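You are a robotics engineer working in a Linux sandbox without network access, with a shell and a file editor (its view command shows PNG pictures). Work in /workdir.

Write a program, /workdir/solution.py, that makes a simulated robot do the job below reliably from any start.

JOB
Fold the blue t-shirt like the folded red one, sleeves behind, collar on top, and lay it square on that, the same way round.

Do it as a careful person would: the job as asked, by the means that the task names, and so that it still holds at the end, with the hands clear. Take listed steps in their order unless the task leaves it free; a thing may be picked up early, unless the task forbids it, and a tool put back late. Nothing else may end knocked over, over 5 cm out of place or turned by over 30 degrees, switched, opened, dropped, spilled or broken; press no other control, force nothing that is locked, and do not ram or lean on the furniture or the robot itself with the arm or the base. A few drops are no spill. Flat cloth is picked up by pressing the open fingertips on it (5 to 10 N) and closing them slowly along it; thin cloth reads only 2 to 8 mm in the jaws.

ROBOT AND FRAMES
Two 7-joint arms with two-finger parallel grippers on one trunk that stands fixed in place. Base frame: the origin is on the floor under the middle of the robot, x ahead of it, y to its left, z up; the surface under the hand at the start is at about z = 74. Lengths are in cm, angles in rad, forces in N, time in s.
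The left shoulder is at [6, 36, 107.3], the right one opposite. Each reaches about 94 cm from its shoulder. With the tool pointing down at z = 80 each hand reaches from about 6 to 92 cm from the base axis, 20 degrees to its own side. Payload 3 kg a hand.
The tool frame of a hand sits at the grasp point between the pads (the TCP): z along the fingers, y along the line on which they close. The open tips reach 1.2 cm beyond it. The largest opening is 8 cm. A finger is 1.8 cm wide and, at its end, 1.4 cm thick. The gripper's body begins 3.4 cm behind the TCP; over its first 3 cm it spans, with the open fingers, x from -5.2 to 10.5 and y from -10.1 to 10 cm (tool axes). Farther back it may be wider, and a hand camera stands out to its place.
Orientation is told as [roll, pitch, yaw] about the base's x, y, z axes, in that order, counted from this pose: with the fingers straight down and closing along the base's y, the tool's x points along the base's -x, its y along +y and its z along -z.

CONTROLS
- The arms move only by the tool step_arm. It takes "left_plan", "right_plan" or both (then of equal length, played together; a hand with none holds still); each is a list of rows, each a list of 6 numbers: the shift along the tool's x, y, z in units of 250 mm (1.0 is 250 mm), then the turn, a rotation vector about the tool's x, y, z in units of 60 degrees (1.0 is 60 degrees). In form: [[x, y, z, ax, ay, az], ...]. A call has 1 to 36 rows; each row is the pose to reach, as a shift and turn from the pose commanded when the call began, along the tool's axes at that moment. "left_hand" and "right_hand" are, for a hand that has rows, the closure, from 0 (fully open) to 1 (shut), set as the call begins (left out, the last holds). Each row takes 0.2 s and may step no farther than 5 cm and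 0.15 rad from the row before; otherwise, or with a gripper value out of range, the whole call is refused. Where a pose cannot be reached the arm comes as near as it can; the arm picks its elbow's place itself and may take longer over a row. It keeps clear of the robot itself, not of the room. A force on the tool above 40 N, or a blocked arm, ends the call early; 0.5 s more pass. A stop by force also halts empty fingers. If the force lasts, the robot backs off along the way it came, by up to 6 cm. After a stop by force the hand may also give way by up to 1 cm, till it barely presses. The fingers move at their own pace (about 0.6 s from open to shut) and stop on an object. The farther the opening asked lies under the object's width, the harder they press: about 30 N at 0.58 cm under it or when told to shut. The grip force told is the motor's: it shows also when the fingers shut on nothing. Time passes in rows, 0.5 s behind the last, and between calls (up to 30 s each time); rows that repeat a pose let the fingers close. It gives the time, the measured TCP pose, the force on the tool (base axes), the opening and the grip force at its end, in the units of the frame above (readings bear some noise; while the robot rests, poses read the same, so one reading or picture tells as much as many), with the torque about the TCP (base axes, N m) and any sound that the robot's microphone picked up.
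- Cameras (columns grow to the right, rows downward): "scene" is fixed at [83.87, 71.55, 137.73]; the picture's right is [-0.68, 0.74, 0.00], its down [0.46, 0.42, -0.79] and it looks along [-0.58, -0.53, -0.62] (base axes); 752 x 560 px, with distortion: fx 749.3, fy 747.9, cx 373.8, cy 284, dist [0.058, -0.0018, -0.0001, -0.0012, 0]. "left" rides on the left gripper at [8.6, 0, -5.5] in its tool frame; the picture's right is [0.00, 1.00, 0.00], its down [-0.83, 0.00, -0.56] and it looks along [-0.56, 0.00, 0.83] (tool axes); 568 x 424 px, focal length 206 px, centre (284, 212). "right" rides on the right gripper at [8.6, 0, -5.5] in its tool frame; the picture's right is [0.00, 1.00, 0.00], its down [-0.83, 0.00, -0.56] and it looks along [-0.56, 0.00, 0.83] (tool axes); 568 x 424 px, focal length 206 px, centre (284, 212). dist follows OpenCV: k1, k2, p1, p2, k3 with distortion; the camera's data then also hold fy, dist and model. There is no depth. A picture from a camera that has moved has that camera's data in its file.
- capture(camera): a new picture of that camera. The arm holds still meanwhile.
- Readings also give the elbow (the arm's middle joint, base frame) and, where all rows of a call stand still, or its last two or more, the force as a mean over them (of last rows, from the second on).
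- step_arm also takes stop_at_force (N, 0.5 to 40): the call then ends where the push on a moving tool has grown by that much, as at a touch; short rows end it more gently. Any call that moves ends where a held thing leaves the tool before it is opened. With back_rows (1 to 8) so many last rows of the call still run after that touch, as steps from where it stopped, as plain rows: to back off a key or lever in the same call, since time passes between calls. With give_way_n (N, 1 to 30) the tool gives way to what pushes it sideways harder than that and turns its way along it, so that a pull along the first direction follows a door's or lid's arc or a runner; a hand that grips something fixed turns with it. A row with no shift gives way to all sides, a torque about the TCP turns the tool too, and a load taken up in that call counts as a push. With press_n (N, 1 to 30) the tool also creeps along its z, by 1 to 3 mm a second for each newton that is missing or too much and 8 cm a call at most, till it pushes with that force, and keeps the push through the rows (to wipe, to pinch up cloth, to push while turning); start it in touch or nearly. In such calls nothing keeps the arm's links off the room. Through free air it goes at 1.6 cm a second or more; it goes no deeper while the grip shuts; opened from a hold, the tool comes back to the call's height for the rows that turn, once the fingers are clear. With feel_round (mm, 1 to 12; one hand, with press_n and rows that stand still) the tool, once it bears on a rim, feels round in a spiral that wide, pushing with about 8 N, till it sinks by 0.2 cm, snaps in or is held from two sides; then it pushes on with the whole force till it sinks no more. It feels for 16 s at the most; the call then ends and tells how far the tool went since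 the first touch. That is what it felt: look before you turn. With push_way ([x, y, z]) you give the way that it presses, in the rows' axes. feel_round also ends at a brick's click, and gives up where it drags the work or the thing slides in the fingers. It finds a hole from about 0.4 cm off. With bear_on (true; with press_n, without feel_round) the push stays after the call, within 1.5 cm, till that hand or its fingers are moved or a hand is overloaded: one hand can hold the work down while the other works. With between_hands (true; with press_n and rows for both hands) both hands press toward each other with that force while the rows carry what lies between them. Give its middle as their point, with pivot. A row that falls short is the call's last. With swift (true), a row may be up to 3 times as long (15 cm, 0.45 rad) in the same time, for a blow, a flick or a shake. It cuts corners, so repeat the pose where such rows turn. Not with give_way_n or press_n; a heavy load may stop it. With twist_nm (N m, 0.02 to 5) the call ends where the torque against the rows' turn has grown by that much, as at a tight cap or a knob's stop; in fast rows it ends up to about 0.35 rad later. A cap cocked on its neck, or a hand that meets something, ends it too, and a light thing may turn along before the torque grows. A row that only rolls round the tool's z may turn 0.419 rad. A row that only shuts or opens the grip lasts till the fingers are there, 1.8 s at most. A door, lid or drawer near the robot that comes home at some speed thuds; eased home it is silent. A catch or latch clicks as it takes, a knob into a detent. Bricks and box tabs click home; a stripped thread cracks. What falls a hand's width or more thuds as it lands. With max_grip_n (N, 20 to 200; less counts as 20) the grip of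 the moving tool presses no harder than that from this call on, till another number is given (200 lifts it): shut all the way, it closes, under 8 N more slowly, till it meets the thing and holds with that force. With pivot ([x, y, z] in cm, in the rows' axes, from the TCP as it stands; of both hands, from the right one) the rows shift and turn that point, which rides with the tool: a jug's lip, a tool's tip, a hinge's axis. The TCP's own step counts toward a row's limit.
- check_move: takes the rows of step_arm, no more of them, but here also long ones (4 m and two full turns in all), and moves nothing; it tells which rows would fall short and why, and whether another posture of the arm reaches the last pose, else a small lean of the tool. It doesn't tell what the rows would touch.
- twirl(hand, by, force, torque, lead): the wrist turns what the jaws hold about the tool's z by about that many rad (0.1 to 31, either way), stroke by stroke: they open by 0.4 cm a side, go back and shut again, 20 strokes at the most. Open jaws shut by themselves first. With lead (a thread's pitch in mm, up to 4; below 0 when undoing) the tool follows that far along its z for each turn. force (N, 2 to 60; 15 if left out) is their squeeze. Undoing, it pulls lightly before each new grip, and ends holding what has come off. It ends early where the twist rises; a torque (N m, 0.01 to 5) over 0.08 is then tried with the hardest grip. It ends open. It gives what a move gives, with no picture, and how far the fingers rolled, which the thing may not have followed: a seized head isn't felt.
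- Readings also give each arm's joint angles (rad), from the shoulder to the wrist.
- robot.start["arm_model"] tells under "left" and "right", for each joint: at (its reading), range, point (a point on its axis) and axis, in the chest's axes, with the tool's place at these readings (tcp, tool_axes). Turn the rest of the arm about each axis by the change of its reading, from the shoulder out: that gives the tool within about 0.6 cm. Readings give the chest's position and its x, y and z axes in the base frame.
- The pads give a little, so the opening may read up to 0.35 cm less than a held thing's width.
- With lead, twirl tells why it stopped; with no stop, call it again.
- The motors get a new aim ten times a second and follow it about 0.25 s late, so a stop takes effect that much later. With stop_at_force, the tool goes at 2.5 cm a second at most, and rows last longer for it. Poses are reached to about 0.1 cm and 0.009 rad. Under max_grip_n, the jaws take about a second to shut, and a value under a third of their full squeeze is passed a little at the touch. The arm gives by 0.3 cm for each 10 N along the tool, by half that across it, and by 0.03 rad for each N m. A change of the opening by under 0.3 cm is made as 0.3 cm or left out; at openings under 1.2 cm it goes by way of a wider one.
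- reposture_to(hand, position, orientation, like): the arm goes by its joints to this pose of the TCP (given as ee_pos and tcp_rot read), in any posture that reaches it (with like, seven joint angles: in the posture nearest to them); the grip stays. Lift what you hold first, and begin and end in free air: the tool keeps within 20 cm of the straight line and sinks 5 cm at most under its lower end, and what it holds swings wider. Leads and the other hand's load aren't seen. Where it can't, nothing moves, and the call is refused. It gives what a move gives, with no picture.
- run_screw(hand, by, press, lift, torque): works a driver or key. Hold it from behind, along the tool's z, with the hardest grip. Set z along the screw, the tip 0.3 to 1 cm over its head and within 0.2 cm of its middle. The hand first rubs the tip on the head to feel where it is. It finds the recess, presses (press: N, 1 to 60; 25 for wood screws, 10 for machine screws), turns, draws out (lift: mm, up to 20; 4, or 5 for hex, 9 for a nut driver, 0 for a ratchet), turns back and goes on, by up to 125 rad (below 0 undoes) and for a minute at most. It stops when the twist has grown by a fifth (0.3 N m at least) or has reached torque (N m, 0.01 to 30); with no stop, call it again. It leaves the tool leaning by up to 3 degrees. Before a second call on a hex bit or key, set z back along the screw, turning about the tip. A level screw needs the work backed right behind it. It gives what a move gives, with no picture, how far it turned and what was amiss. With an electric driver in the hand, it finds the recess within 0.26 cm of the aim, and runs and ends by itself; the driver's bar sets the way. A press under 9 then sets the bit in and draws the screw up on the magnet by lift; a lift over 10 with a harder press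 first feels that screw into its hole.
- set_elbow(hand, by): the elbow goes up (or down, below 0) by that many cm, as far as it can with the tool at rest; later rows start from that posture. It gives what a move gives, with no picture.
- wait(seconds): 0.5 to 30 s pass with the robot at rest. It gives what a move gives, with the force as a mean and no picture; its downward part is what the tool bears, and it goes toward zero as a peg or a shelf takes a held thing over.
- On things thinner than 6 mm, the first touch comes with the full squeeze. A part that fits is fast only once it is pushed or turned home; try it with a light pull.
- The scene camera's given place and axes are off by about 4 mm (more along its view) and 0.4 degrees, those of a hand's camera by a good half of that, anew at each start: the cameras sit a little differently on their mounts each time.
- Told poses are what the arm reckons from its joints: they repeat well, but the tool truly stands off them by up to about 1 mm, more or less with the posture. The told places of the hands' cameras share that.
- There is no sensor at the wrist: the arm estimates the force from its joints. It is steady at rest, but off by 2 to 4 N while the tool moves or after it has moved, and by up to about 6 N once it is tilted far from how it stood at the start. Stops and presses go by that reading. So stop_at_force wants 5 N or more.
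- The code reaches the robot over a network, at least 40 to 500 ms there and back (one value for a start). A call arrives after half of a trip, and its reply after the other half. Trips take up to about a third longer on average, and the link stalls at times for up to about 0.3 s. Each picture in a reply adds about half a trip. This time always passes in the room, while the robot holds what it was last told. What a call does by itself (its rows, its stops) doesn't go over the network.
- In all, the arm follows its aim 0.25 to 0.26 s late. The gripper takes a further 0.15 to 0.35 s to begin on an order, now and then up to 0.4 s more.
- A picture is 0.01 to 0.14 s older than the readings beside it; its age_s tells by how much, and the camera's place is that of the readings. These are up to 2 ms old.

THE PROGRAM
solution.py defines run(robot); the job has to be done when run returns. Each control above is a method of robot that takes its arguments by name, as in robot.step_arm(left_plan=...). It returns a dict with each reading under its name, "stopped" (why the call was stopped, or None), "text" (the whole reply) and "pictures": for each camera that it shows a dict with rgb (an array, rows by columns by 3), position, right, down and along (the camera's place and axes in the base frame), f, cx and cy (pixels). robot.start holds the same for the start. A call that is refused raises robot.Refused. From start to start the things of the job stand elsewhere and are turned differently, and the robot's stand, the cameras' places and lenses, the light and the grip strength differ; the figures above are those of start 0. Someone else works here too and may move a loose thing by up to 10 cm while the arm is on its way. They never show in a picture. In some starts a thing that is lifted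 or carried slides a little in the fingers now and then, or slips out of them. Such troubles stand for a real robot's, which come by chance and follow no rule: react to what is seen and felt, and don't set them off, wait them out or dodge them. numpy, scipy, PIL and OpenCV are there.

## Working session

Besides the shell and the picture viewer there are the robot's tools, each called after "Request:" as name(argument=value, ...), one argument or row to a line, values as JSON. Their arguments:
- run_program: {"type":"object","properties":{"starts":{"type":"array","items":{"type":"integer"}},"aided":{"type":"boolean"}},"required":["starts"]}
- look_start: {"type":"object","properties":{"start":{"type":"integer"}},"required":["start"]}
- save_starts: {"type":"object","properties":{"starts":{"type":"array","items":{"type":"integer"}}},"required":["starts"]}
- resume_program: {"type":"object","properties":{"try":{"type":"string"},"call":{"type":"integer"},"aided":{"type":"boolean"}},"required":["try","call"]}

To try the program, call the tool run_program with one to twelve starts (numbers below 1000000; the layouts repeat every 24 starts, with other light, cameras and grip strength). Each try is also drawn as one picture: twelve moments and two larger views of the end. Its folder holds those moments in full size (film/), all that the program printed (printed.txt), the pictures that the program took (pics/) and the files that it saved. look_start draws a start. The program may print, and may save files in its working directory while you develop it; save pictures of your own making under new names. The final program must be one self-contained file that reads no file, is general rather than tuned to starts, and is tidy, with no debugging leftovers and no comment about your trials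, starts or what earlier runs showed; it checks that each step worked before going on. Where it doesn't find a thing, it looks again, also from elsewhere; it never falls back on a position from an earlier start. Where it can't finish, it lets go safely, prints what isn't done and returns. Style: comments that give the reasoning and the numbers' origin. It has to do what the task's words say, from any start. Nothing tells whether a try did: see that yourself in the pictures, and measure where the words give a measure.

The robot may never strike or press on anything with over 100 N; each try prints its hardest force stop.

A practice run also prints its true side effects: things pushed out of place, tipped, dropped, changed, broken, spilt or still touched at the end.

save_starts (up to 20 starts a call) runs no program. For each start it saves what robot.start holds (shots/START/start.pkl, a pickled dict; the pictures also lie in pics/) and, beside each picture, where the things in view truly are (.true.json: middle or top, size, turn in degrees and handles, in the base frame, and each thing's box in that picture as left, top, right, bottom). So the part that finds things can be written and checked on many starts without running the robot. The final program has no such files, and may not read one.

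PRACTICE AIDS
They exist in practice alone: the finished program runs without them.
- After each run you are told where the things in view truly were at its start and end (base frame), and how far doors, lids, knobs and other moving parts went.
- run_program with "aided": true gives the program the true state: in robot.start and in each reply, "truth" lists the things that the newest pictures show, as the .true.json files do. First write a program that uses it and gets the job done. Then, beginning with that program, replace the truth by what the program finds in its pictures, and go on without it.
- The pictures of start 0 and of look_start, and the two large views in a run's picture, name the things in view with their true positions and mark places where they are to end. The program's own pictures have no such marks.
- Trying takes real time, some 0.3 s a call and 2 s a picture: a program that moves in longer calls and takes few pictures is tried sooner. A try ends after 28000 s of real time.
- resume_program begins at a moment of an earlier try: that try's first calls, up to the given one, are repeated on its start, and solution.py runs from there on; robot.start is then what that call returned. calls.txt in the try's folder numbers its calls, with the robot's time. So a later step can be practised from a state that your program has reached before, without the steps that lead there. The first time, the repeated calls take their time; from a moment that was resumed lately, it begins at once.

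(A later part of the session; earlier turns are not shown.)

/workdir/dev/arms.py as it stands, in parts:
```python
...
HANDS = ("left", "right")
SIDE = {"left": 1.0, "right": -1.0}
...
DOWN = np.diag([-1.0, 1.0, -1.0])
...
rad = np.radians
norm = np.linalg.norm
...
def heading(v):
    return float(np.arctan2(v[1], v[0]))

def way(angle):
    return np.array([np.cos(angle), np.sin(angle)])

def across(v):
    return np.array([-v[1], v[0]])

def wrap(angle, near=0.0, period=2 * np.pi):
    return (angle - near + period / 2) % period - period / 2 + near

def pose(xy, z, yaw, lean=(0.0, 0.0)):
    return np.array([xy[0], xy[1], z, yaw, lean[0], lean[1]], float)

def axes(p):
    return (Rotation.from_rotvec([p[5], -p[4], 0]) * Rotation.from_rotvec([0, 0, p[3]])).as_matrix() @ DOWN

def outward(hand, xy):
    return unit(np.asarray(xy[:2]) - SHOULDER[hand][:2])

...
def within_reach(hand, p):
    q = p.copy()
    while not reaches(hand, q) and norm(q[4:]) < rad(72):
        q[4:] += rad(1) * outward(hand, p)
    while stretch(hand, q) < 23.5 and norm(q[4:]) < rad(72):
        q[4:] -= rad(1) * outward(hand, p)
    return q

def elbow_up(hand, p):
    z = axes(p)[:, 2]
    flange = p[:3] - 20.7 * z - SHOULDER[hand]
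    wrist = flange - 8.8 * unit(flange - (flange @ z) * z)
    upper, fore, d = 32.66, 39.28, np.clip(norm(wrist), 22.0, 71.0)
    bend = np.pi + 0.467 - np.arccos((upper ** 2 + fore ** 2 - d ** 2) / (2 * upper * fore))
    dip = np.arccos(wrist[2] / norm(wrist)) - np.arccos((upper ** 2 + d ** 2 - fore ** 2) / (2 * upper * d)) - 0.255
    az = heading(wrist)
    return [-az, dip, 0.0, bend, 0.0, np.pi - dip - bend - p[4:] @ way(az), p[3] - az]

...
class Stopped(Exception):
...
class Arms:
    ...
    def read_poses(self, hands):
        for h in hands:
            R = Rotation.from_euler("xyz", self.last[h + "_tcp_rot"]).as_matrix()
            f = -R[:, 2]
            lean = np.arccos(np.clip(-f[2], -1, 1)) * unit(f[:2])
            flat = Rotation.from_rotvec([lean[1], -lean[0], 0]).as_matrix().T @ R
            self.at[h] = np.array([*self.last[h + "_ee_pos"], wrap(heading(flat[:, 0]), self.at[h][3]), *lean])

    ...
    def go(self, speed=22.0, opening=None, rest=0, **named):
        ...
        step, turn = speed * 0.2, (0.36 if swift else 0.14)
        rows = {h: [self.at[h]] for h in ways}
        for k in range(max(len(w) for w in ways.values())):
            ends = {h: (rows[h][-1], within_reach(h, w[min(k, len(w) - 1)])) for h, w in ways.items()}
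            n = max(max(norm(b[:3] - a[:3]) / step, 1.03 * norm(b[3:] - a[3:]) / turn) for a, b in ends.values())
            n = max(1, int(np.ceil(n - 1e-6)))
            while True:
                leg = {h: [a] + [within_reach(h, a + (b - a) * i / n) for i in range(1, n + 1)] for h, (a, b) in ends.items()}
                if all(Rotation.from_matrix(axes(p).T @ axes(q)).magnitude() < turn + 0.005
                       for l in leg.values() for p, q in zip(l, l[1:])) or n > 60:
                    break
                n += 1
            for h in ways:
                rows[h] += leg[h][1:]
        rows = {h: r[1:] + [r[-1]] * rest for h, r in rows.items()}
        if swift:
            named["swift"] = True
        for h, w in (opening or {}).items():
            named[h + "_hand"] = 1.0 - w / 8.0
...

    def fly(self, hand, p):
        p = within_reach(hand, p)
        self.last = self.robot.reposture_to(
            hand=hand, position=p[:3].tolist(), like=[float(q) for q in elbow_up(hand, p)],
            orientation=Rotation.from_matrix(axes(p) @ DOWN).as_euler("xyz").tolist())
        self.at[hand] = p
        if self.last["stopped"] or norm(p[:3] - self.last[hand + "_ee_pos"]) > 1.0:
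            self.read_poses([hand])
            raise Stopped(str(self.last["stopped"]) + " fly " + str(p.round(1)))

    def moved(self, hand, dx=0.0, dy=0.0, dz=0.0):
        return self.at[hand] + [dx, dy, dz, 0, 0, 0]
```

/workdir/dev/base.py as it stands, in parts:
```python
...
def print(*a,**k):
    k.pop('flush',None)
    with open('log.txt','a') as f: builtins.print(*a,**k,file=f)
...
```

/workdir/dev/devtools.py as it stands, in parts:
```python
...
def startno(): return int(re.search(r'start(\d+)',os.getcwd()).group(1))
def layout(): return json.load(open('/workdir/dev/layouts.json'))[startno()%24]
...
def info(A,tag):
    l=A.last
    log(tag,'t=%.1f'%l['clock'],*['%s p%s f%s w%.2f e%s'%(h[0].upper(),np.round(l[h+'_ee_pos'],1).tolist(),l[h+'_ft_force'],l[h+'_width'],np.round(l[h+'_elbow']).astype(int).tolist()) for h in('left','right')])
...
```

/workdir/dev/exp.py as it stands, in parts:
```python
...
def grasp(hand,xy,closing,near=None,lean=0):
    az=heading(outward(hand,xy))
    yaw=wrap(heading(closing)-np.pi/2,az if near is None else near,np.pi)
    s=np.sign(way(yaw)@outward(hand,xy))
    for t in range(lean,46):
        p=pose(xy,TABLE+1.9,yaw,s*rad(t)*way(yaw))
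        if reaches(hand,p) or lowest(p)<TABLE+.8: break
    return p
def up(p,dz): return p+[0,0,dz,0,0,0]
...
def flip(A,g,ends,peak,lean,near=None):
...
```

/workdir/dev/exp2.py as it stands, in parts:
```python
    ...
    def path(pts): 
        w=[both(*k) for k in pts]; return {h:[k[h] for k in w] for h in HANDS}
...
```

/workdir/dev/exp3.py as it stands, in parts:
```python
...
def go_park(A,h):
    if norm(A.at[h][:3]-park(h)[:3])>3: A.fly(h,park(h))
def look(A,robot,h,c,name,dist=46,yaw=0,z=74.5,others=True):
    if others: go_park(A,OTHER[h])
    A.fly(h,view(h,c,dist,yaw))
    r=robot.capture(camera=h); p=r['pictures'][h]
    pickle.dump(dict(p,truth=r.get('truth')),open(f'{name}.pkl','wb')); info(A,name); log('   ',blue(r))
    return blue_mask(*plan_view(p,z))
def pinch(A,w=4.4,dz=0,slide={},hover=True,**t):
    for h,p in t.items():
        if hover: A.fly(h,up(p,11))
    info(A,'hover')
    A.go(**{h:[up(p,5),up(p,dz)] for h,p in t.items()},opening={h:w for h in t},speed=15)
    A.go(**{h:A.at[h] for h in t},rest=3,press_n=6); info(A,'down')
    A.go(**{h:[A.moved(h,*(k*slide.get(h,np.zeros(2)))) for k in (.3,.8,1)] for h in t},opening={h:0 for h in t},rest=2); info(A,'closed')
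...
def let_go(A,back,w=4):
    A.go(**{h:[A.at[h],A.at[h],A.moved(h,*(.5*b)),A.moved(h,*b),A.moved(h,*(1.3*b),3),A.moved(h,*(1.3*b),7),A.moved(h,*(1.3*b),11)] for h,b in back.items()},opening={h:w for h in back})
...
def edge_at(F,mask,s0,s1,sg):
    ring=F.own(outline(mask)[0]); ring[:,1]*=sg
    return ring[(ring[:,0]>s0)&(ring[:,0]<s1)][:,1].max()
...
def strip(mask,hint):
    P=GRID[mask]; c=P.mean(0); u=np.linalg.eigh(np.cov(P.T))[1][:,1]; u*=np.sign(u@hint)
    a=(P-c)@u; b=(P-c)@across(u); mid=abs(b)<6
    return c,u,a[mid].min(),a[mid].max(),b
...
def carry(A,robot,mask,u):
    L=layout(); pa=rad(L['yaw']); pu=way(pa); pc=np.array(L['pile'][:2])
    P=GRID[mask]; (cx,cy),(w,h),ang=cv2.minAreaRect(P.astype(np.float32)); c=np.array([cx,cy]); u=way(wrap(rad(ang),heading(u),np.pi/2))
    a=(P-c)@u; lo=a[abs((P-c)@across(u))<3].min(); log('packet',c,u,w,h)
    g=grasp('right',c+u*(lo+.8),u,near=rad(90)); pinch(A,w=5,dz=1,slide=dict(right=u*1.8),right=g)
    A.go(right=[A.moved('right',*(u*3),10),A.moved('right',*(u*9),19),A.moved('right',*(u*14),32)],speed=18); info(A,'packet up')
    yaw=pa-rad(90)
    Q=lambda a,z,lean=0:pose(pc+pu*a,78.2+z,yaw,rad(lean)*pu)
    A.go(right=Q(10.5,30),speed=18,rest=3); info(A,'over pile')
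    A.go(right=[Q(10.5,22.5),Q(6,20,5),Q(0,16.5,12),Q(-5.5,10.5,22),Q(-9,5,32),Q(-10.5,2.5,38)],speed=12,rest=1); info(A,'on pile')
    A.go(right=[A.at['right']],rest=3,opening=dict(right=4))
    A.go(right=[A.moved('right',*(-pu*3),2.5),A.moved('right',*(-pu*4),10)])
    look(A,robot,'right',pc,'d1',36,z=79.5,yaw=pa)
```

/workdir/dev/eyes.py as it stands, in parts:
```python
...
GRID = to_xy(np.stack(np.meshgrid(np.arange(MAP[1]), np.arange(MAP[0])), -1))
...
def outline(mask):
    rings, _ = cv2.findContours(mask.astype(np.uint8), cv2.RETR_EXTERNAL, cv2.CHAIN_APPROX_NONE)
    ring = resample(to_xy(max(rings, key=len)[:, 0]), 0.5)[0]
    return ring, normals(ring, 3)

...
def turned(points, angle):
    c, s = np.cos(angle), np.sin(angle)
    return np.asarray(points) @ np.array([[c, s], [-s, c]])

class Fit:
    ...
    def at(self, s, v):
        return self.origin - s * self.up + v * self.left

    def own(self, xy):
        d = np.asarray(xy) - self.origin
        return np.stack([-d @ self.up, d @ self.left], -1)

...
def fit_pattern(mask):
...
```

View /tmp/a.png

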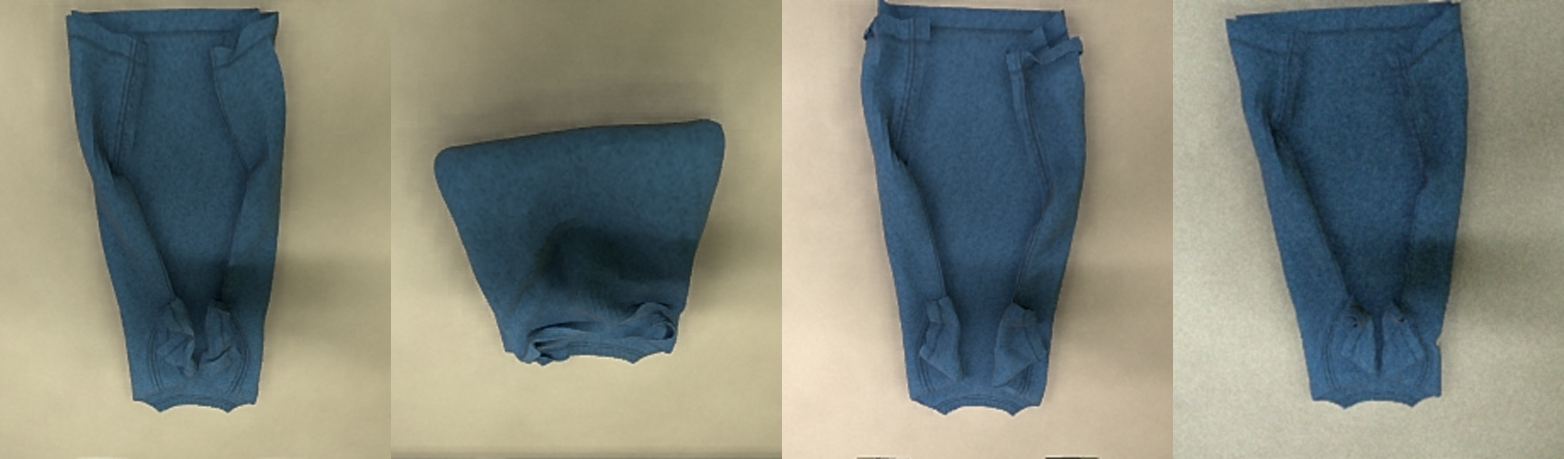

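```bash
cd /workdir; python3 - <<'E'
s=open('dev/arms.py').read()
s=s.replace("return [-az, dip, 0.0, bend, 0.0, np.pi - dip - bend - p[4:] @ way(az), p[3] - az]","return [-SIDE[hand] * az, dip, 0.0, bend, 0.0, np.pi - dip - bend - p[4:] @ way(az), SIDE[hand] * (p[3] - az)]")
s=s.replace('''                if all(Rotation.from_matrix(axes(p).T @ axes(q)).magnitude() < turn + 0.005
                       for l in leg.values() for p, q in zip(l, l[1:])) or n > 60:
                    break''','''                for l in leg.values():
                    l[:] = [l[0] + (l[-1] - l[0]) * i / n for i in range(n + 1)] if n > 24 else l
                if all(Rotation.from_matrix(axes(p).T @ axes(q)).magnitude() < turn + 0.005
                       for l in leg.values() for p, q in zip(l, l[1:])):
                    break''')
open('dev/arms.py','w').write(s)
E
cat > dev/exp4.py <<'E'
from exp3 import *
import exp3
def fold_one(A,h,g,inward,w,end,peak,lean):
    pinch(A,w=w,slide={h:inward*(w/2-.2)},**{h:g}); flip(A,{h:g},{h:end},peak,lean); let_go(A,{h:inward*1.5},w)
def folds(A,robot,mask,v1,v2):
    F=fit_pattern(mask); log('fit',F.origin,np.degrees(F.angle),F.hit.sum())
    w=3.8
    for h,sg in (('left',1),('right',-1)):
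        inward=-sg*F.left; k=v1[sg<0]
        ring=F.own(outline(mask)[0]); end=ring[(abs(ring[:,1]-sg*12)<2),0].max(); s=end-k
        ve=edge_at(F,mask,s-1,s+.5,sg); f=8.6; held=ve-.8-w/2
        fold_one(A,h,grasp(h,F.at(s,sg*(ve-.8)),F.left),inward,w,F.at(s+.3,sg*(2*f-held+.6)),1.0,15)
        mask=look(A,robot,h,F.at(22,sg*3),'b1'+h[0],42,others=False)
        F=Fit(*outline(mask),F.origin,F.angle); log('fit',F.origin,np.degrees(F.angle),F.hit.sum()); inward=-sg*F.left
        s,ds=v2[sg<0]; ve=edge_at(F,mask,s-.5,s+.5,sg); f=9; held=ve-.8-w/2
        fold_one(A,h,grasp(h,F.at(s,sg*(ve-.8)),inward),inward,w,F.at(s-ds,sg*(2*f-held+.8)),.9,25)
        mask=look(A,robot,h,F.at(22,0),'b2'+h[0],42,others=False); go_park(A,h)
        if sg>0: F=Fit(*outline(mask),F.origin,F.angle); log('fit',F.origin,np.degrees(F.angle),F.hit.sum())
    return mask
def pair(c,u,d,z,lean=22,fwd=0):
    l=across(u)
    return {h:pose(c+SIDE[h]*l*d,z,heading(u)-SIDE[h]*rad(90),-SIDE[h]*rad(lean)*l+rad(fwd)*u) for h in HANDS}
def seq(ws): return {h:[w[h] for w in ws] for h in HANDS}
def pinch2(A,c,u,d,w,slide):
    for h,p in pair(c,u,d+9,88).items(): A.fly(h,p)
    A.go(**pair(c,u,d,83),opening={h:w for h in HANDS})
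    pinch(A,w=w,slide={h:slide for h in HANDS},hover=False,**pair(c,u,d,75.9))
def leave2(A,u,back,w):
    l=across(u)
    A.go(**{h:[A.at[h],A.at[h],A.moved(h,*(.5*back)),A.moved(h,*(back+SIDE[h]*l),2.5),A.moved(h,*(back+SIDE[h]*l*3),7),A.moved(h,*(back+SIDE[h]*l*9),11)] for h in HANDS},opening={h:w for h in HANDS})
def half(A,robot,mask):
    e=layout()['edge']
    c,u,lo,hi,b=strip(mask,(1,0)); log('strip',c,u,lo,hi,b.min(),b.max()); fold=hi-22; w=3.8; d=6
    pinch2(A,c+u*(lo+.7),u,d,w,u*1.7); held=lo+2.6
    pull=np.clip((c+u*(2*fold-held))[0]-70,0,11); c=c-pull*u
    A.go(**pair(c+u*held,u,d+.3,77.5))
    r=fold-held-.9; ws=[pair(c+u*(held+r*(1-np.cos(a)*.7-.3*(1-2*a/np.pi))),u,d+.3,77.3+.85*r*np.sin(a),fwd=0) for a in np.linspace(0,np.pi,8)[1:]]
    A.go(**seq(ws),speed=18,rest=1); info(A,'halved'); leave2(A,u,u*1.5,w)
    return look(A,robot,'right',c+u*10,'c1',32,z=75.5),u
def packet(mask,u):
    P=GRID[mask]; (cx,cy),(w,h),ang=cv2.minAreaRect(P.astype(np.float32)); c=np.array([cx,cy]); u=way(wrap(rad(ang),heading(u),np.pi/2))
    a=(P-c)@u; b=(P-c)@across(u); log('packet',c,np.degrees(heading(u)),np.ptp(a),np.ptp(b),mask.sum()/16/w/h)
    return c,u,a[abs(b)<7].min(),a[abs(b)<7].max(),b[abs(a)<3].min(),b[abs(a)<3].max()
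def turn_twist(A,robot,mask,u,press=3,w=8):
    c,u,lo,hi,_,_=packet(mask,u); h='right'; az=heading(outward(h,c))
    p=pose(c,79.5,az+rad(150)); A.fly(h,up(p,8)); A.go(right=p,opening={h:w})
    A.go(right=A.at[h],rest=6,press_n=press); info(A,'pressed'); p=A.at[h]
    A.go(right=p+[0,0,0,-np.pi-heading(u),0,0],press_n=press); info(A,'twisted')
    A.go(right=A.moved(h,dz=10))
    return look(A,robot,'right',c,'c2',32,z=75.5),np.array([-1.,0])
def turn_trail(A,robot,mask,u):
    c,u,lo,hi,_,_=packet(mask,u); h='right'; w=4.4
    g=grasp(h,c+u*(lo+.6),u,near=rad(180)); pinch(A,w=w,dz=.5,slide={h:u*2},right=g)
    A.go(right=A.moved(h,dz=1)); p=A.at[h]; R=15; o=p[:2]+u*R; total=-np.pi-heading(u)
    ws=[pose(o+turned(p[:2]-o,total*k)+k*np.array([-3,0]),p[2],p[3]+total*k) for k in np.linspace(0,1,13)[1:]]
    A.go(right=ws,speed=12); info(A,'trailed'); let_go(A,{h:np.array([1.,0])},w)
    return look(A,robot,'right',A.at[h][:2]-[12,0],'c2',32,z=75.5),np.array([-1.,0])
def flip_lay(A,robot,mask,u,shift):
    L=layout(); pa=rad(L['yaw']); pu=way(pa); pc=np.array(L['pile'][:2])+shift*across(pu)
    c,u,lo,hi,_,_=packet(mask,u); f=-u; d=6.3; w=4.4
    pinch2(A,c+u*(lo+.6),f,d,w,u*2); o=c+u*(lo+2.6)
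    A.go(**seq([pair(o+u*a,f,d+.3,z) for a,z in ((2,83),(7,92),(13,100),(15,106))]),speed=16); info(A,'packet up')
    z0=78.2 if shift<15 else 74
    Q=lambda a,z,fwd=0:pair(pc+pu*a,pu,d+.3,z0+z,fwd=fwd)
    A.go(**Q(10.5,27),speed=16,rest=3); info(A,'over pile')
    A.go(**seq([Q(10.5,21.5),Q(6,19),Q(0,15,5),Q(-5,9,12),Q(-8,4.5,18),Q(-9.5,2.5,20)]),speed=12,rest=1); info(A,'on pile')
    leave2(A,pu,-pu*1.5,w)
    return look(A,robot,'right',pc,'d1',34,z=z0+1.5,yaw=pa),pu,z0
def drag(A,robot,mask,u,z0):
    L=layout(); pa=rad(L['yaw']); pu=way(pa); pc=np.array(L['pile'][:2]); h='right'
    c,u,lo,hi,rt,lt=packet(mask,u); l=across(u); w=4.4
    g=grasp(h,c+l*(rt+.6),l); g[2]=z0+1.9; pinch(A,w=w,dz=.8,slide={h:l*2},right=g); p=A.at[h]
    end=pose(pc+across(pu)*(rt+2.6),81,p[3]+pa-heading(u))
    ws=[up(end,0)] if z0>75 else [pose(p[:2]*.9+end[:2]*.1,84,p[3]),pose(p[:2]*.6+end[:2]*.4,83,end[3]),pose(p[:2]*.4+end[:2]*.6,81,end[3]),end]
    A.go(right=ws,speed=10,rest=1); info(A,'dragged'); let_go(A,{h:-across(pu)*1.5},w)
    return look(A,robot,'right',pc,'d2',34,z=79.7,yaw=pa)
def guard(f):
    def run(robot):
        A=Arms(robot)
        try: f(A,robot)
        except Exception as e:
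            import traceback; log('STOP',repr(e)[:300],traceback.format_exc().splitlines()[3:12:2]); info(A,'at stop')
    return run
E
cat > solution.py <<'E'
import sys; sys.path.insert(0,'/workdir/dev')
from exp4 import *
@guard
def run(A,robot):
    n=startno(); log('wall',time.time()%10000)
    m=look(A,robot,'left',(layout()['edge']+26,11),'a3')
    m=folds(A,robot,m,*{5:((2,6),((13.3,2),(16,1.5))),6:((10,6),((16,.5),(13.3,.5)))}[n])
    m,u=half(A,robot,m)
    m,u=(turn_twist if n==5 else turn_trail)(A,robot,m,u)
    m,u,z0=flip_lay(A,robot,m,u,24 if n==5 else 9)
    drag(A,robot,m,u,z0); log('wall',time.time()%10000)
E
grep -n capture runs/010_start5/calls.txt runs/010_start6/calls.txt | head -20
```

```text
runs/010_start5/calls.txt:9:9 21.1 s capture
runs/010_start5/calls.txt:10:10 21.2 s capture
runs/010_start5/calls.txt:21:21 48.4 s capture
runs/010_start5/calls.txt:34:34 82.3 s capture
runs/010_start5/calls.txt:42:42 97.7 s capture
runs/010_start5/calls.txt:51:51 115.6 s capture
runs/010_start5/calls.txt:59:59 129.4 s capture
runs/010_start5/calls.txt:67:67 142.7 s capture
runs/010_start5/calls.txt:77:77 166.3 s capture
runs/010_start5/calls.txt:88:88 193.2 s capture
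runs/010_start6/calls.txt:9:9 19.4 s capture
runs/010_start6/calls.txt:10:10 19.6 s capture
runs/010_start6/calls.txt:21:21 43.5 s capture
runs/010_start6/calls.txt:34:34 72.3 s capture
runs/010_start6/calls.txt:42:42 86.9 s capture
runs/010_start6/calls.txt:51:51 103.3 s capture
runs/010_start6/calls.txt:59:59 117.1 s capture
runs/010_start6/calls.txt:67:67 129.2 s capture
runs/010_start6/calls.txt:75:75 145.4 s capture
runs/010_start6/calls.txt:86:86 175.5 s capture
```

Request:
resume_program(
  try="010_start5",
  call=34,
  aided=true,
)

```text
start 5: the program ran to its end; ended at 189 s after 56 calls; force stops 0; side effects: none; picture: runs/011_start5/film.png
truly, at the start (base frame, cm): blue t-shirt middle [69.5, 9.6, 76.8], its own corners (two of the hem, then the upper outer ends) [[65.8, 6.0, 74.2], [67.0, 12.0, 74.2], [62.9, 13.4, 75.0], [72.0, 3.1, 74.1]], the middle of its top edge [75.0, 12.4, 75.5], 20% lying open; folded red t-shirt middle [73.7, -31.2, 77.1], turned -88.0 degrees; folded cream t-shirt middle [74.7, -30.7, 75.0], turned -90.0 degrees
truly, at the end (base frame, cm): blue t-shirt middle [66.4, 8.8, 75.2], its own corners (two of the hem, then the upper outer ends) [[61.8, 0.6, 75.4], [68.3, 0.4, 75.6], [69.5, 5.0, 75.1], [62.5, 7.0, 75.8]], the middle of its top edge [65.2, -3.5, 74.2], 29% lying open
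```

Request:
resume_program(
  try="010_start6",
  call=34,
  aided=true,
)

```text
start 6: the program ran to its end; ended at 171 s after 54 calls; force stops 1, the hardest at 40 N; side effects: wash tee is still touched; picture: runs/012_start6/film.png
truly, at the start (base frame, cm): blue t-shirt middle [60.2, 5.6, 76.8], its own corners (two of the hem, then the upper outer ends) [[56.9, 1.7, 74.2], [57.5, 7.8, 74.2], [53.3, 8.9, 75.0], [63.2, -0.6, 74.1]], the middle of its top edge [65.5, 8.9, 75.5], 20% lying open; folded red t-shirt middle [59.9, -25.6, 77.1], turned -91.0 degrees; folded cream t-shirt middle [60.9, -25.4, 75.0], turned -94.0 degrees
truly, at the end (base frame, cm): blue t-shirt middle [63.8, 24.5, 75.3], its own corners (two of the hem, then the upper outer ends) [[65.8, 14.5, 76.2], [68.2, 24.0, 76.7], [69.5, 28.0, 76.0], [63.1, 22.1, 75.0]], the middle of its top edge [68.1, 12.3, 74.2], 29% lying open
```

```bash
cd /workdir; grep -E -A1 'STOP|wall|packet' runs/01[12]_*/log.txt | cut -c6-400 | grep -v '^--'; ls -l --time-style=full-iso runs/01[12]_*/*.pkl | awk '{print $7,$9}' | sort | cut -c1-8,19-; python3 dev/sheet.py '01[12]' b1l,b2l,b1r,b2r,c1,c2 "cols=6,S=5,half=25.5"
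```

```text
011_start5/log.txt:wall 3962.7
011_start5/log.txt-a3 t=83.2 L p[68.5, 11.0, 112.6] f[0.1, 0.0, -1.2] w4.00 e[28, 28, 130] R p[42.0, -36.0, 106.0] f[0.5, -0.1, -0.7] w4.03 e[-4, -36, 138]

011_start5/log.txt:packet [65.6, 7.9] 0.0 22.25 18.75 0.9
011_start5/log.txt-pressed t=180.4 L p[42.0, 36.0, 106.0] f[-0.7, -0.2, -1.2] w3.77 e[-4, 36, 138] R p[65.6, 7.9, 78.4] f[1.4, 2.3, 1.0] w8.01 e[31, -18, 118]

011_start5/log.txt:packet [66.3, 7.4] 175.17 17.4 22.62 0.94
011_start5/log.txt:STOP Refused('it found no way there; nothing moved') ['         ~^^^^^^^^^', '    m,u,z0=flip_lay(A,robot,m,u,24 if n==5 else 9)', '  File "/workdir/dev/exp4.py", line 61, in flip_lay', '    ~~~~~~^^^^^^^^^^^^^^^^^^^^^^^^^', '    for h,p in pair(c,u,d+9,88).items(): A.fly(h,p)']
011_start5/log.txt-at stop t=188.6 L p[42.1, 36.0, 106.0] f[-2.6, 0.5, -1.3] w3.77 e[-4, 36, 138] R p[66.1, 7.9, 98.9] f[1.6, 0.7, -1.5] w8.01 e[29, -20, 124]

012_start6/log.txt:wall 4605.01
012_start6/log.txt-a3 t=73.4 L p[62.5, 11.1, 112.1] f[1.5, -0.6, 0.8] w4.03 e[25, 29, 133] R p[42.0, -36.0, 106.0] f[0.3, -0.7, -1.6] w3.98 e[-4, -36, 138]

012_start6/log.txt:packet [62.5, 17.1] 9.46 22.65 21.21 0.84
012_start6/log.txt-hover t=160.0 L p[42.0, 36.0, 105.9] f[-0.3, -1.1, 0.7] w3.77 e[-4, 36, 138] R p[52.0, 15.4, 87.0] f[0.7, -0.4, 0.6] w3.77 e[24, -17, 127]

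012_start6/log.txt:STOP Stopped("stopped in row 24 (right hand): the force on the tool passed its limit at 40 N (the readings are from after the stop); the commanded pose is now the measured one{'right': array([62.2, 32.2, 76.8,  0.4,  0.8,  0.9])}") ['         ~^^^^^^^^^', '    m,u=(turn_twist if n==5 else turn_trail)(A,robot,m,u)', '  File "/workdir/dev/exp4.py", line 56, in turn_trail', ' 
012_start6/log.txt-at stop t=170.7 L p[42.0, 36.0, 105.9] f[-0.3, 0.5, 0.9] w3.77 e[-4, 36, 138] R p[60.4, 31.0, 76.8] f[-0.9, -0.3, -2.7] w0.34 e[26, -10, 107]
20:39:23 runs/011_start5/a3.pkl
20:39:52 runs/011_start5/b1l.pkl
20:40:26 runs/011_start5/b2l.pkl
20:40:58 runs/011_start5/b1r.pkl
20:41:31 runs/011_start5/b2r.pkl
20:42:25 runs/011_start5/c1.pkl
20:43:13 runs/011_start5/c2.pkl
20:50:06 runs/012_start6/a3.pkl
20:50:41 runs/012_start6/b1l.pkl
20:51:25 runs/012_start6/b2l.pkl
20:52:06 runs/012_start6/b1r.pkl
20:53:06 runs/012_start6/b2r.pkl
20:54:34 runs/012_start6/c1.pkl
```

View /tmp/a.png

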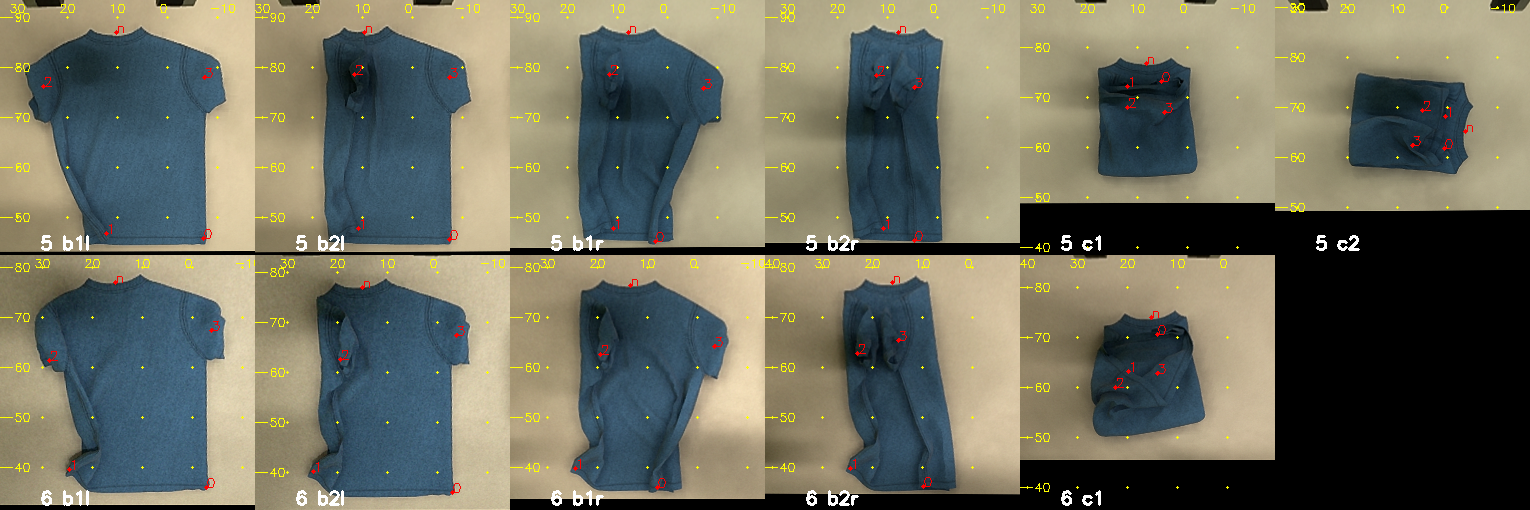

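```bash
cd /workdir; grep -n capture runs/011_start5/calls.txt | tail -3; python3 - <<'E'
s=open('dev/arms.py').read()
old=s[s.index('    def fly('):s.index('    def moved(')]
new='''    def fly(self, hand, p):
        p = within_reach(hand, p)
        try:
            self.last = self.robot.reposture_to(
                hand=hand, position=p[:3].tolist(), like=[float(q) for q in elbow_up(hand, p)],
                orientation=Rotation.from_matrix(axes(p) @ DOWN).as_euler("xyz").tolist())
        except self.robot.Refused:
            print("refused", hand, p.round(1))
            return self.go(**{hand: p})
        self.at[hand] = p
        if self.last["stopped"] or norm(p[:3] - self.last[hand + "_ee_pos"]) > 1.0:
            self.read_poses([hand])
            raise Stopped(str(self.last["stopped"]) + " fly " + str(p.round(1)))

'''
open('dev/arms.py','w').write(s.replace(old,new))
E
cat > dev/exp5.py <<'E'
from exp4 import *
def twist_to(A,robot,mask,u,goal,press=6,w=8):
    h='right'
    for k in range(4):
        c,u,lo,hi,_,_=packet(mask,u); need=wrap(goal-heading(u))
        if abs(need)<rad(8): break
        if need>rad(150): need-=2*np.pi
        cmd=np.clip(need*1.1,-rad(100),rad(100)); az=heading(outward(h,c))
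        p=pose(c,79.5,az+rad(45)-cmd/2); A.fly(h,up(p,8)); A.go(right=p,opening={h:w})
        A.go(right=A.at[h],rest=8,press_n=press); info(A,'pressed'); p=A.at[h]
        A.go(right=p+[0,0,0,cmd,0,0],press_n=press); info(A,'twisted')
        A.go(right=A.moved(h,dz=10))
        mask=look(A,robot,'right',c,'t%d'%k,32,z=75.5); u=turned(u,cmd*.8); log('cmd',np.degrees(cmd))
    return mask,u
def pinch2(A,c,u,d,w,slide):
    order=sorted(HANDS,key=lambda h:norm(A.at[h][:2]-c))
    for h in order: A.fly(h,pair(c,u,d+9,88)[h])
    A.go(**pair(c,u,d,83),opening={h:w for h in HANDS})
    pinch(A,w=w,slide={h:slide for h in HANDS},hover=False,**pair(c,u,d,75.9))
import exp4; exp4.pinch2=pinch2
E
cat > solution.py <<'E'
import sys; sys.path.insert(0,'/workdir/dev')
from exp5 import *
@guard
def run(A,robot):
    m=look(A,robot,'right',(66,8),'c1',32,z=75.5)
    m,u=twist_to(A,robot,m,np.array([1.,0]),np.pi)
    m,u,z0=flip_lay(A,robot,m,u,9)
    drag(A,robot,m,u,z0)
E
```

```text
69:69 141.9 s capture
82:82 171.7 s capture
89:89 188.7 s capture
```

Request:
resume_program(
  try="011_start5",
  call=82,
  aided=true,
)

```text
start 5: the program ran to its end; ended at 269 s after 51 calls; force stops 0; side effects: none; picture: runs/013_start5/film.png
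truly, at the start (base frame, cm): blue t-shirt middle [69.5, 9.6, 76.8], its own corners (two of the hem, then the upper outer ends) [[65.8, 6.0, 74.2], [67.0, 12.0, 74.2], [62.9, 13.4, 75.0], [72.0, 3.1, 74.1]], the middle of its top edge [75.0, 12.4, 75.5], 20% lying open; folded red t-shirt middle [73.7, -31.2, 77.1], turned -88.0 degrees; folded cream t-shirt middle [74.7, -30.7, 75.0], turned -90.0 degrees
truly, at the end (base frame, cm): blue t-shirt middle [73.4, -25.4, 77.7], its own corners (two of the hem, then the upper outer ends) [[73.4, -11.9, 75.7], [76.6, -28.2, 78.3], [82.3, -35.6, 79.2], [76.6, -19.7, 74.5]], the middle of its top edge [86.0, -23.7, 75.3], 40% lying open; folded red t-shirt middle [73.7, -31.2, 77.1], turned -88.0 degrees; folded cream t-shirt middle [74.7, -30.7, 75.0], turned -90.0 degrees
```

```bash
cd /workdir; grep -v '^   ' runs/013_*/log.txt | cut -c1-175; cat runs/013_*/printed.txt | head; python3 dev/sheet.py '013' t0,t1,t2,d1,d2 "cols=5,S=7,half=20,z=75.5"
```

```text
c1 t=172.6 L p[42.0, 36.0, 106.0] f[-1.0, 0.4, -1.3] w3.77 e[-4, 36, 138] R p[66.5, 8.0, 99.0] f[-0.4, 0.2, -0.4] w3.79 e[29, -20, 124]
packet [65.6, 7.9] 0.0 22.25 18.75 0.91
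pressed t=180.7 L p[42.0, 36.0, 106.0] f[-1.0, 0.9, -1.3] w3.77 e[-4, 36, 138] R p[65.6, 7.9, 77.4] f[1.0, 1.1, 1.4] w8.01 e[31, -18, 118]
twisted t=184.0 L p[42.0, 36.0, 106.0] f[-1.7, 0.6, -0.3] w3.77 e[-4, 36, 138] R p[65.6, 7.9, 76.2] f[1.8, 0.2, 5.4] w7.99 e[29, -14, 116]
t0 t=186.9 L p[42.1, 36.0, 106.0] f[-1.6, 0.1, -0.9] w3.77 e[-4, 36, 138] R p[66.1, 7.9, 99.0] f[1.2, 1.4, 1.3] w8.01 e[29, -20, 124]
cmd -100.0
packet [66.5, 8.2] -68.91 23.01 17.55 0.92
pressed t=194.2 L p[42.0, 36.0, 106.0] f[-1.2, -0.7, -1.3] w3.77 e[-4, 36, 138] R p[66.5, 8.2, 77.0] f[1.0, 0.6, 0.1] w8.01 e[32, -18, 116]
twisted t=197.4 L p[42.0, 36.0, 106.0] f[-1.3, -0.6, -1.3] w3.77 e[-4, 36, 138] R p[66.5, 8.3, 76.4] f[1.6, 1.2, 6.8] w8.01 e[29, -15, 115]
t1 t=200.4 L p[42.1, 36.0, 106.0] f[-0.8, -0.5, -1.1] w3.77 e[-4, 36, 138] R p[67.0, 8.2, 98.9] f[0.7, 0.9, -1.8] w8.01 e[29, -20, 123]
cmd -100.0
packet [66.5, 8.4] -160.35 23.04 18.18 0.9
pressed t=206.8 L p[42.0, 36.0, 106.0] f[-0.4, -0.2, -1.2] w3.77 e[-4, 36, 138] R p[66.4, 8.4, 77.3] f[1.6, 1.8, 0.7] w8.01 e[32, -18, 116]
twisted t=208.0 L p[42.0, 36.0, 106.0] f[-0.3, 0.0, -0.8] w3.77 e[-4, 36, 138] R p[66.5, 8.4, 76.5] f[1.2, 0.9, 0.0] w8.01 e[31, -17, 116]
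t2 t=211.6 L p[42.0, 36.0, 106.0] f[-0.3, 0.5, -0.7] w3.77 e[-4, 36, 138] R p[66.9, 8.4, 99.0] f[0.2, 0.6, -1.4] w8.01 e[29, -20, 123]
cmd -21.62
packet [66.4, 8.2] -162.32 23.14 17.96 0.92
pressed t=218.2 L p[42.0, 36.0, 106.0] f[-0.5, 0.0, -1.1] w3.77 e[-4, 36, 138] R p[66.3, 8.2, 77.1] f[0.7, 0.8, 1.4] w8.01 e[32, -18, 116]
twisted t=219.6 L p[42.0, 36.0, 106.0] f[-0.4, 0.1, -1.1] w3.77 e[-4, 36, 138] R p[66.4, 8.2, 76.7] f[0.4, 0.8, 0.9] w8.01 e[31, -17, 116]
t3 t=223.2 L p[42.0, 36.0, 106.0] f[-1.2, 0.0, -0.7] w3.77 e[-4, 36, 138] R p[66.8, 8.2, 99.0] f[0.2, 1.1, -0.7] w8.01 e[29, -20, 123]
cmd -19.45
packet [66.3, 8.1] -163.52 23.17 18.06 0.92
hover t=231.7 L p[75.1, 17.2, 83.0] f[-0.4, 1.4, -1.2] w4.39 e[34, 35, 124] R p[78.6, 5.2, 83.0] f[-1.6, 1.4, 0.8] w4.40 e[36, -24, 112]
down t=234.2 L p[75.1, 17.3, 76.2] f[-1.5, 3.3, 5.3] w4.39 e[36, 35, 120] R p[78.7, 5.0, 77.0] f[-0.4, 4.8, 10.3] w4.35 e[36, -24, 109]
closed t=235.8 L p[73.3, 16.8, 76.3] f[-0.1, 2.6, 6.9] w0.59 e[36, 35, 121] R p[76.7, 4.4, 76.6] f[2.4, 2.2, 4.2] w0.19 e[36, -25, 112]
packet up t=239.0 L p[58.6, 12.8, 105.6] f[0.4, -0.9, -0.9] w0.59 e[14, 33, 139] R p[62.3, 0.0, 105.3] f[0.4, 2.0, -0.4] w0.19 e[24, -30, 134]
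over pile t=242.6 L p[83.5, -15.3, 104.8] f[-0.9, 4.0, -0.2] w0.54 e[35, 21, 112] R p[84.2, -28.4, 104.6] f[0.0, 1.1, -0.2] w0.19 e[35, -37, 122]
on pile t=247.6 L p[63.5, -16.0, 80.4] f[-1.1, 2.4, 1.0] w0.53 e[28, 16, 120] R p[64.2, -29.4, 80.2] f[0.0, 1.2, 0.8] w0.19 e[30, -41, 129]
d1 t=257.2 L p[42.0, 36.0, 106.0] f[-1.8, -0.4, -0.7] w4.42 e[-4, 36, 138] R p[76.1, -22.1, 100.8] f[1.0, 0.7, -0.6] w4.40 e[33, -31, 125]
packet [73.7, -23.7] 10.3 21.82 22.92 0.79
hover t=258.9 L p[42.0, 35.9, 106.0] f[-2.3, -0.8, -0.7] w4.42 e[-4, 36, 138] R p[75.3, -32.7, 91.1] f[0.6, 1.7, 0.3] w4.40 e[31, -34, 128]
down t=261.7 L p[42.0, 36.0, 106.0] f[-2.6, -0.6, -0.3] w4.42 e[-4, 36, 138] R p[75.3, -32.7, 80.1] f[2.0, 2.0, 3.8] w4.40 e[34, -34, 123]
closed t=263.3 L p[42.0, 36.0, 106.0] f[-2.5, -0.4, 0.1] w4.42 e[-4, 36, 138] R p[75.0, -30.8, 80.1] f[-0.3, -2.4, 3.0] w0.32 e[34, -34, 124]
dragged t=264.9 L p[42.0, 36.0, 106.0] f[-1.8, -1.0, 0.9] w4.42 e[-4, 36, 138] R p[73.9, -38.4, 80.8] f[0.4, 2.0, -0.6] w0.32 e[34, -36, 125]
d2 t=269.1 L p[42.0, 36.0, 106.0] f[-2.9, 0.0, -0.9] w4.42 e[-4, 36, 138] R p[76.5, -31.1, 100.8] f[1.0, 0.9, -1.0] w4.33 e[32, -34, 126]
```

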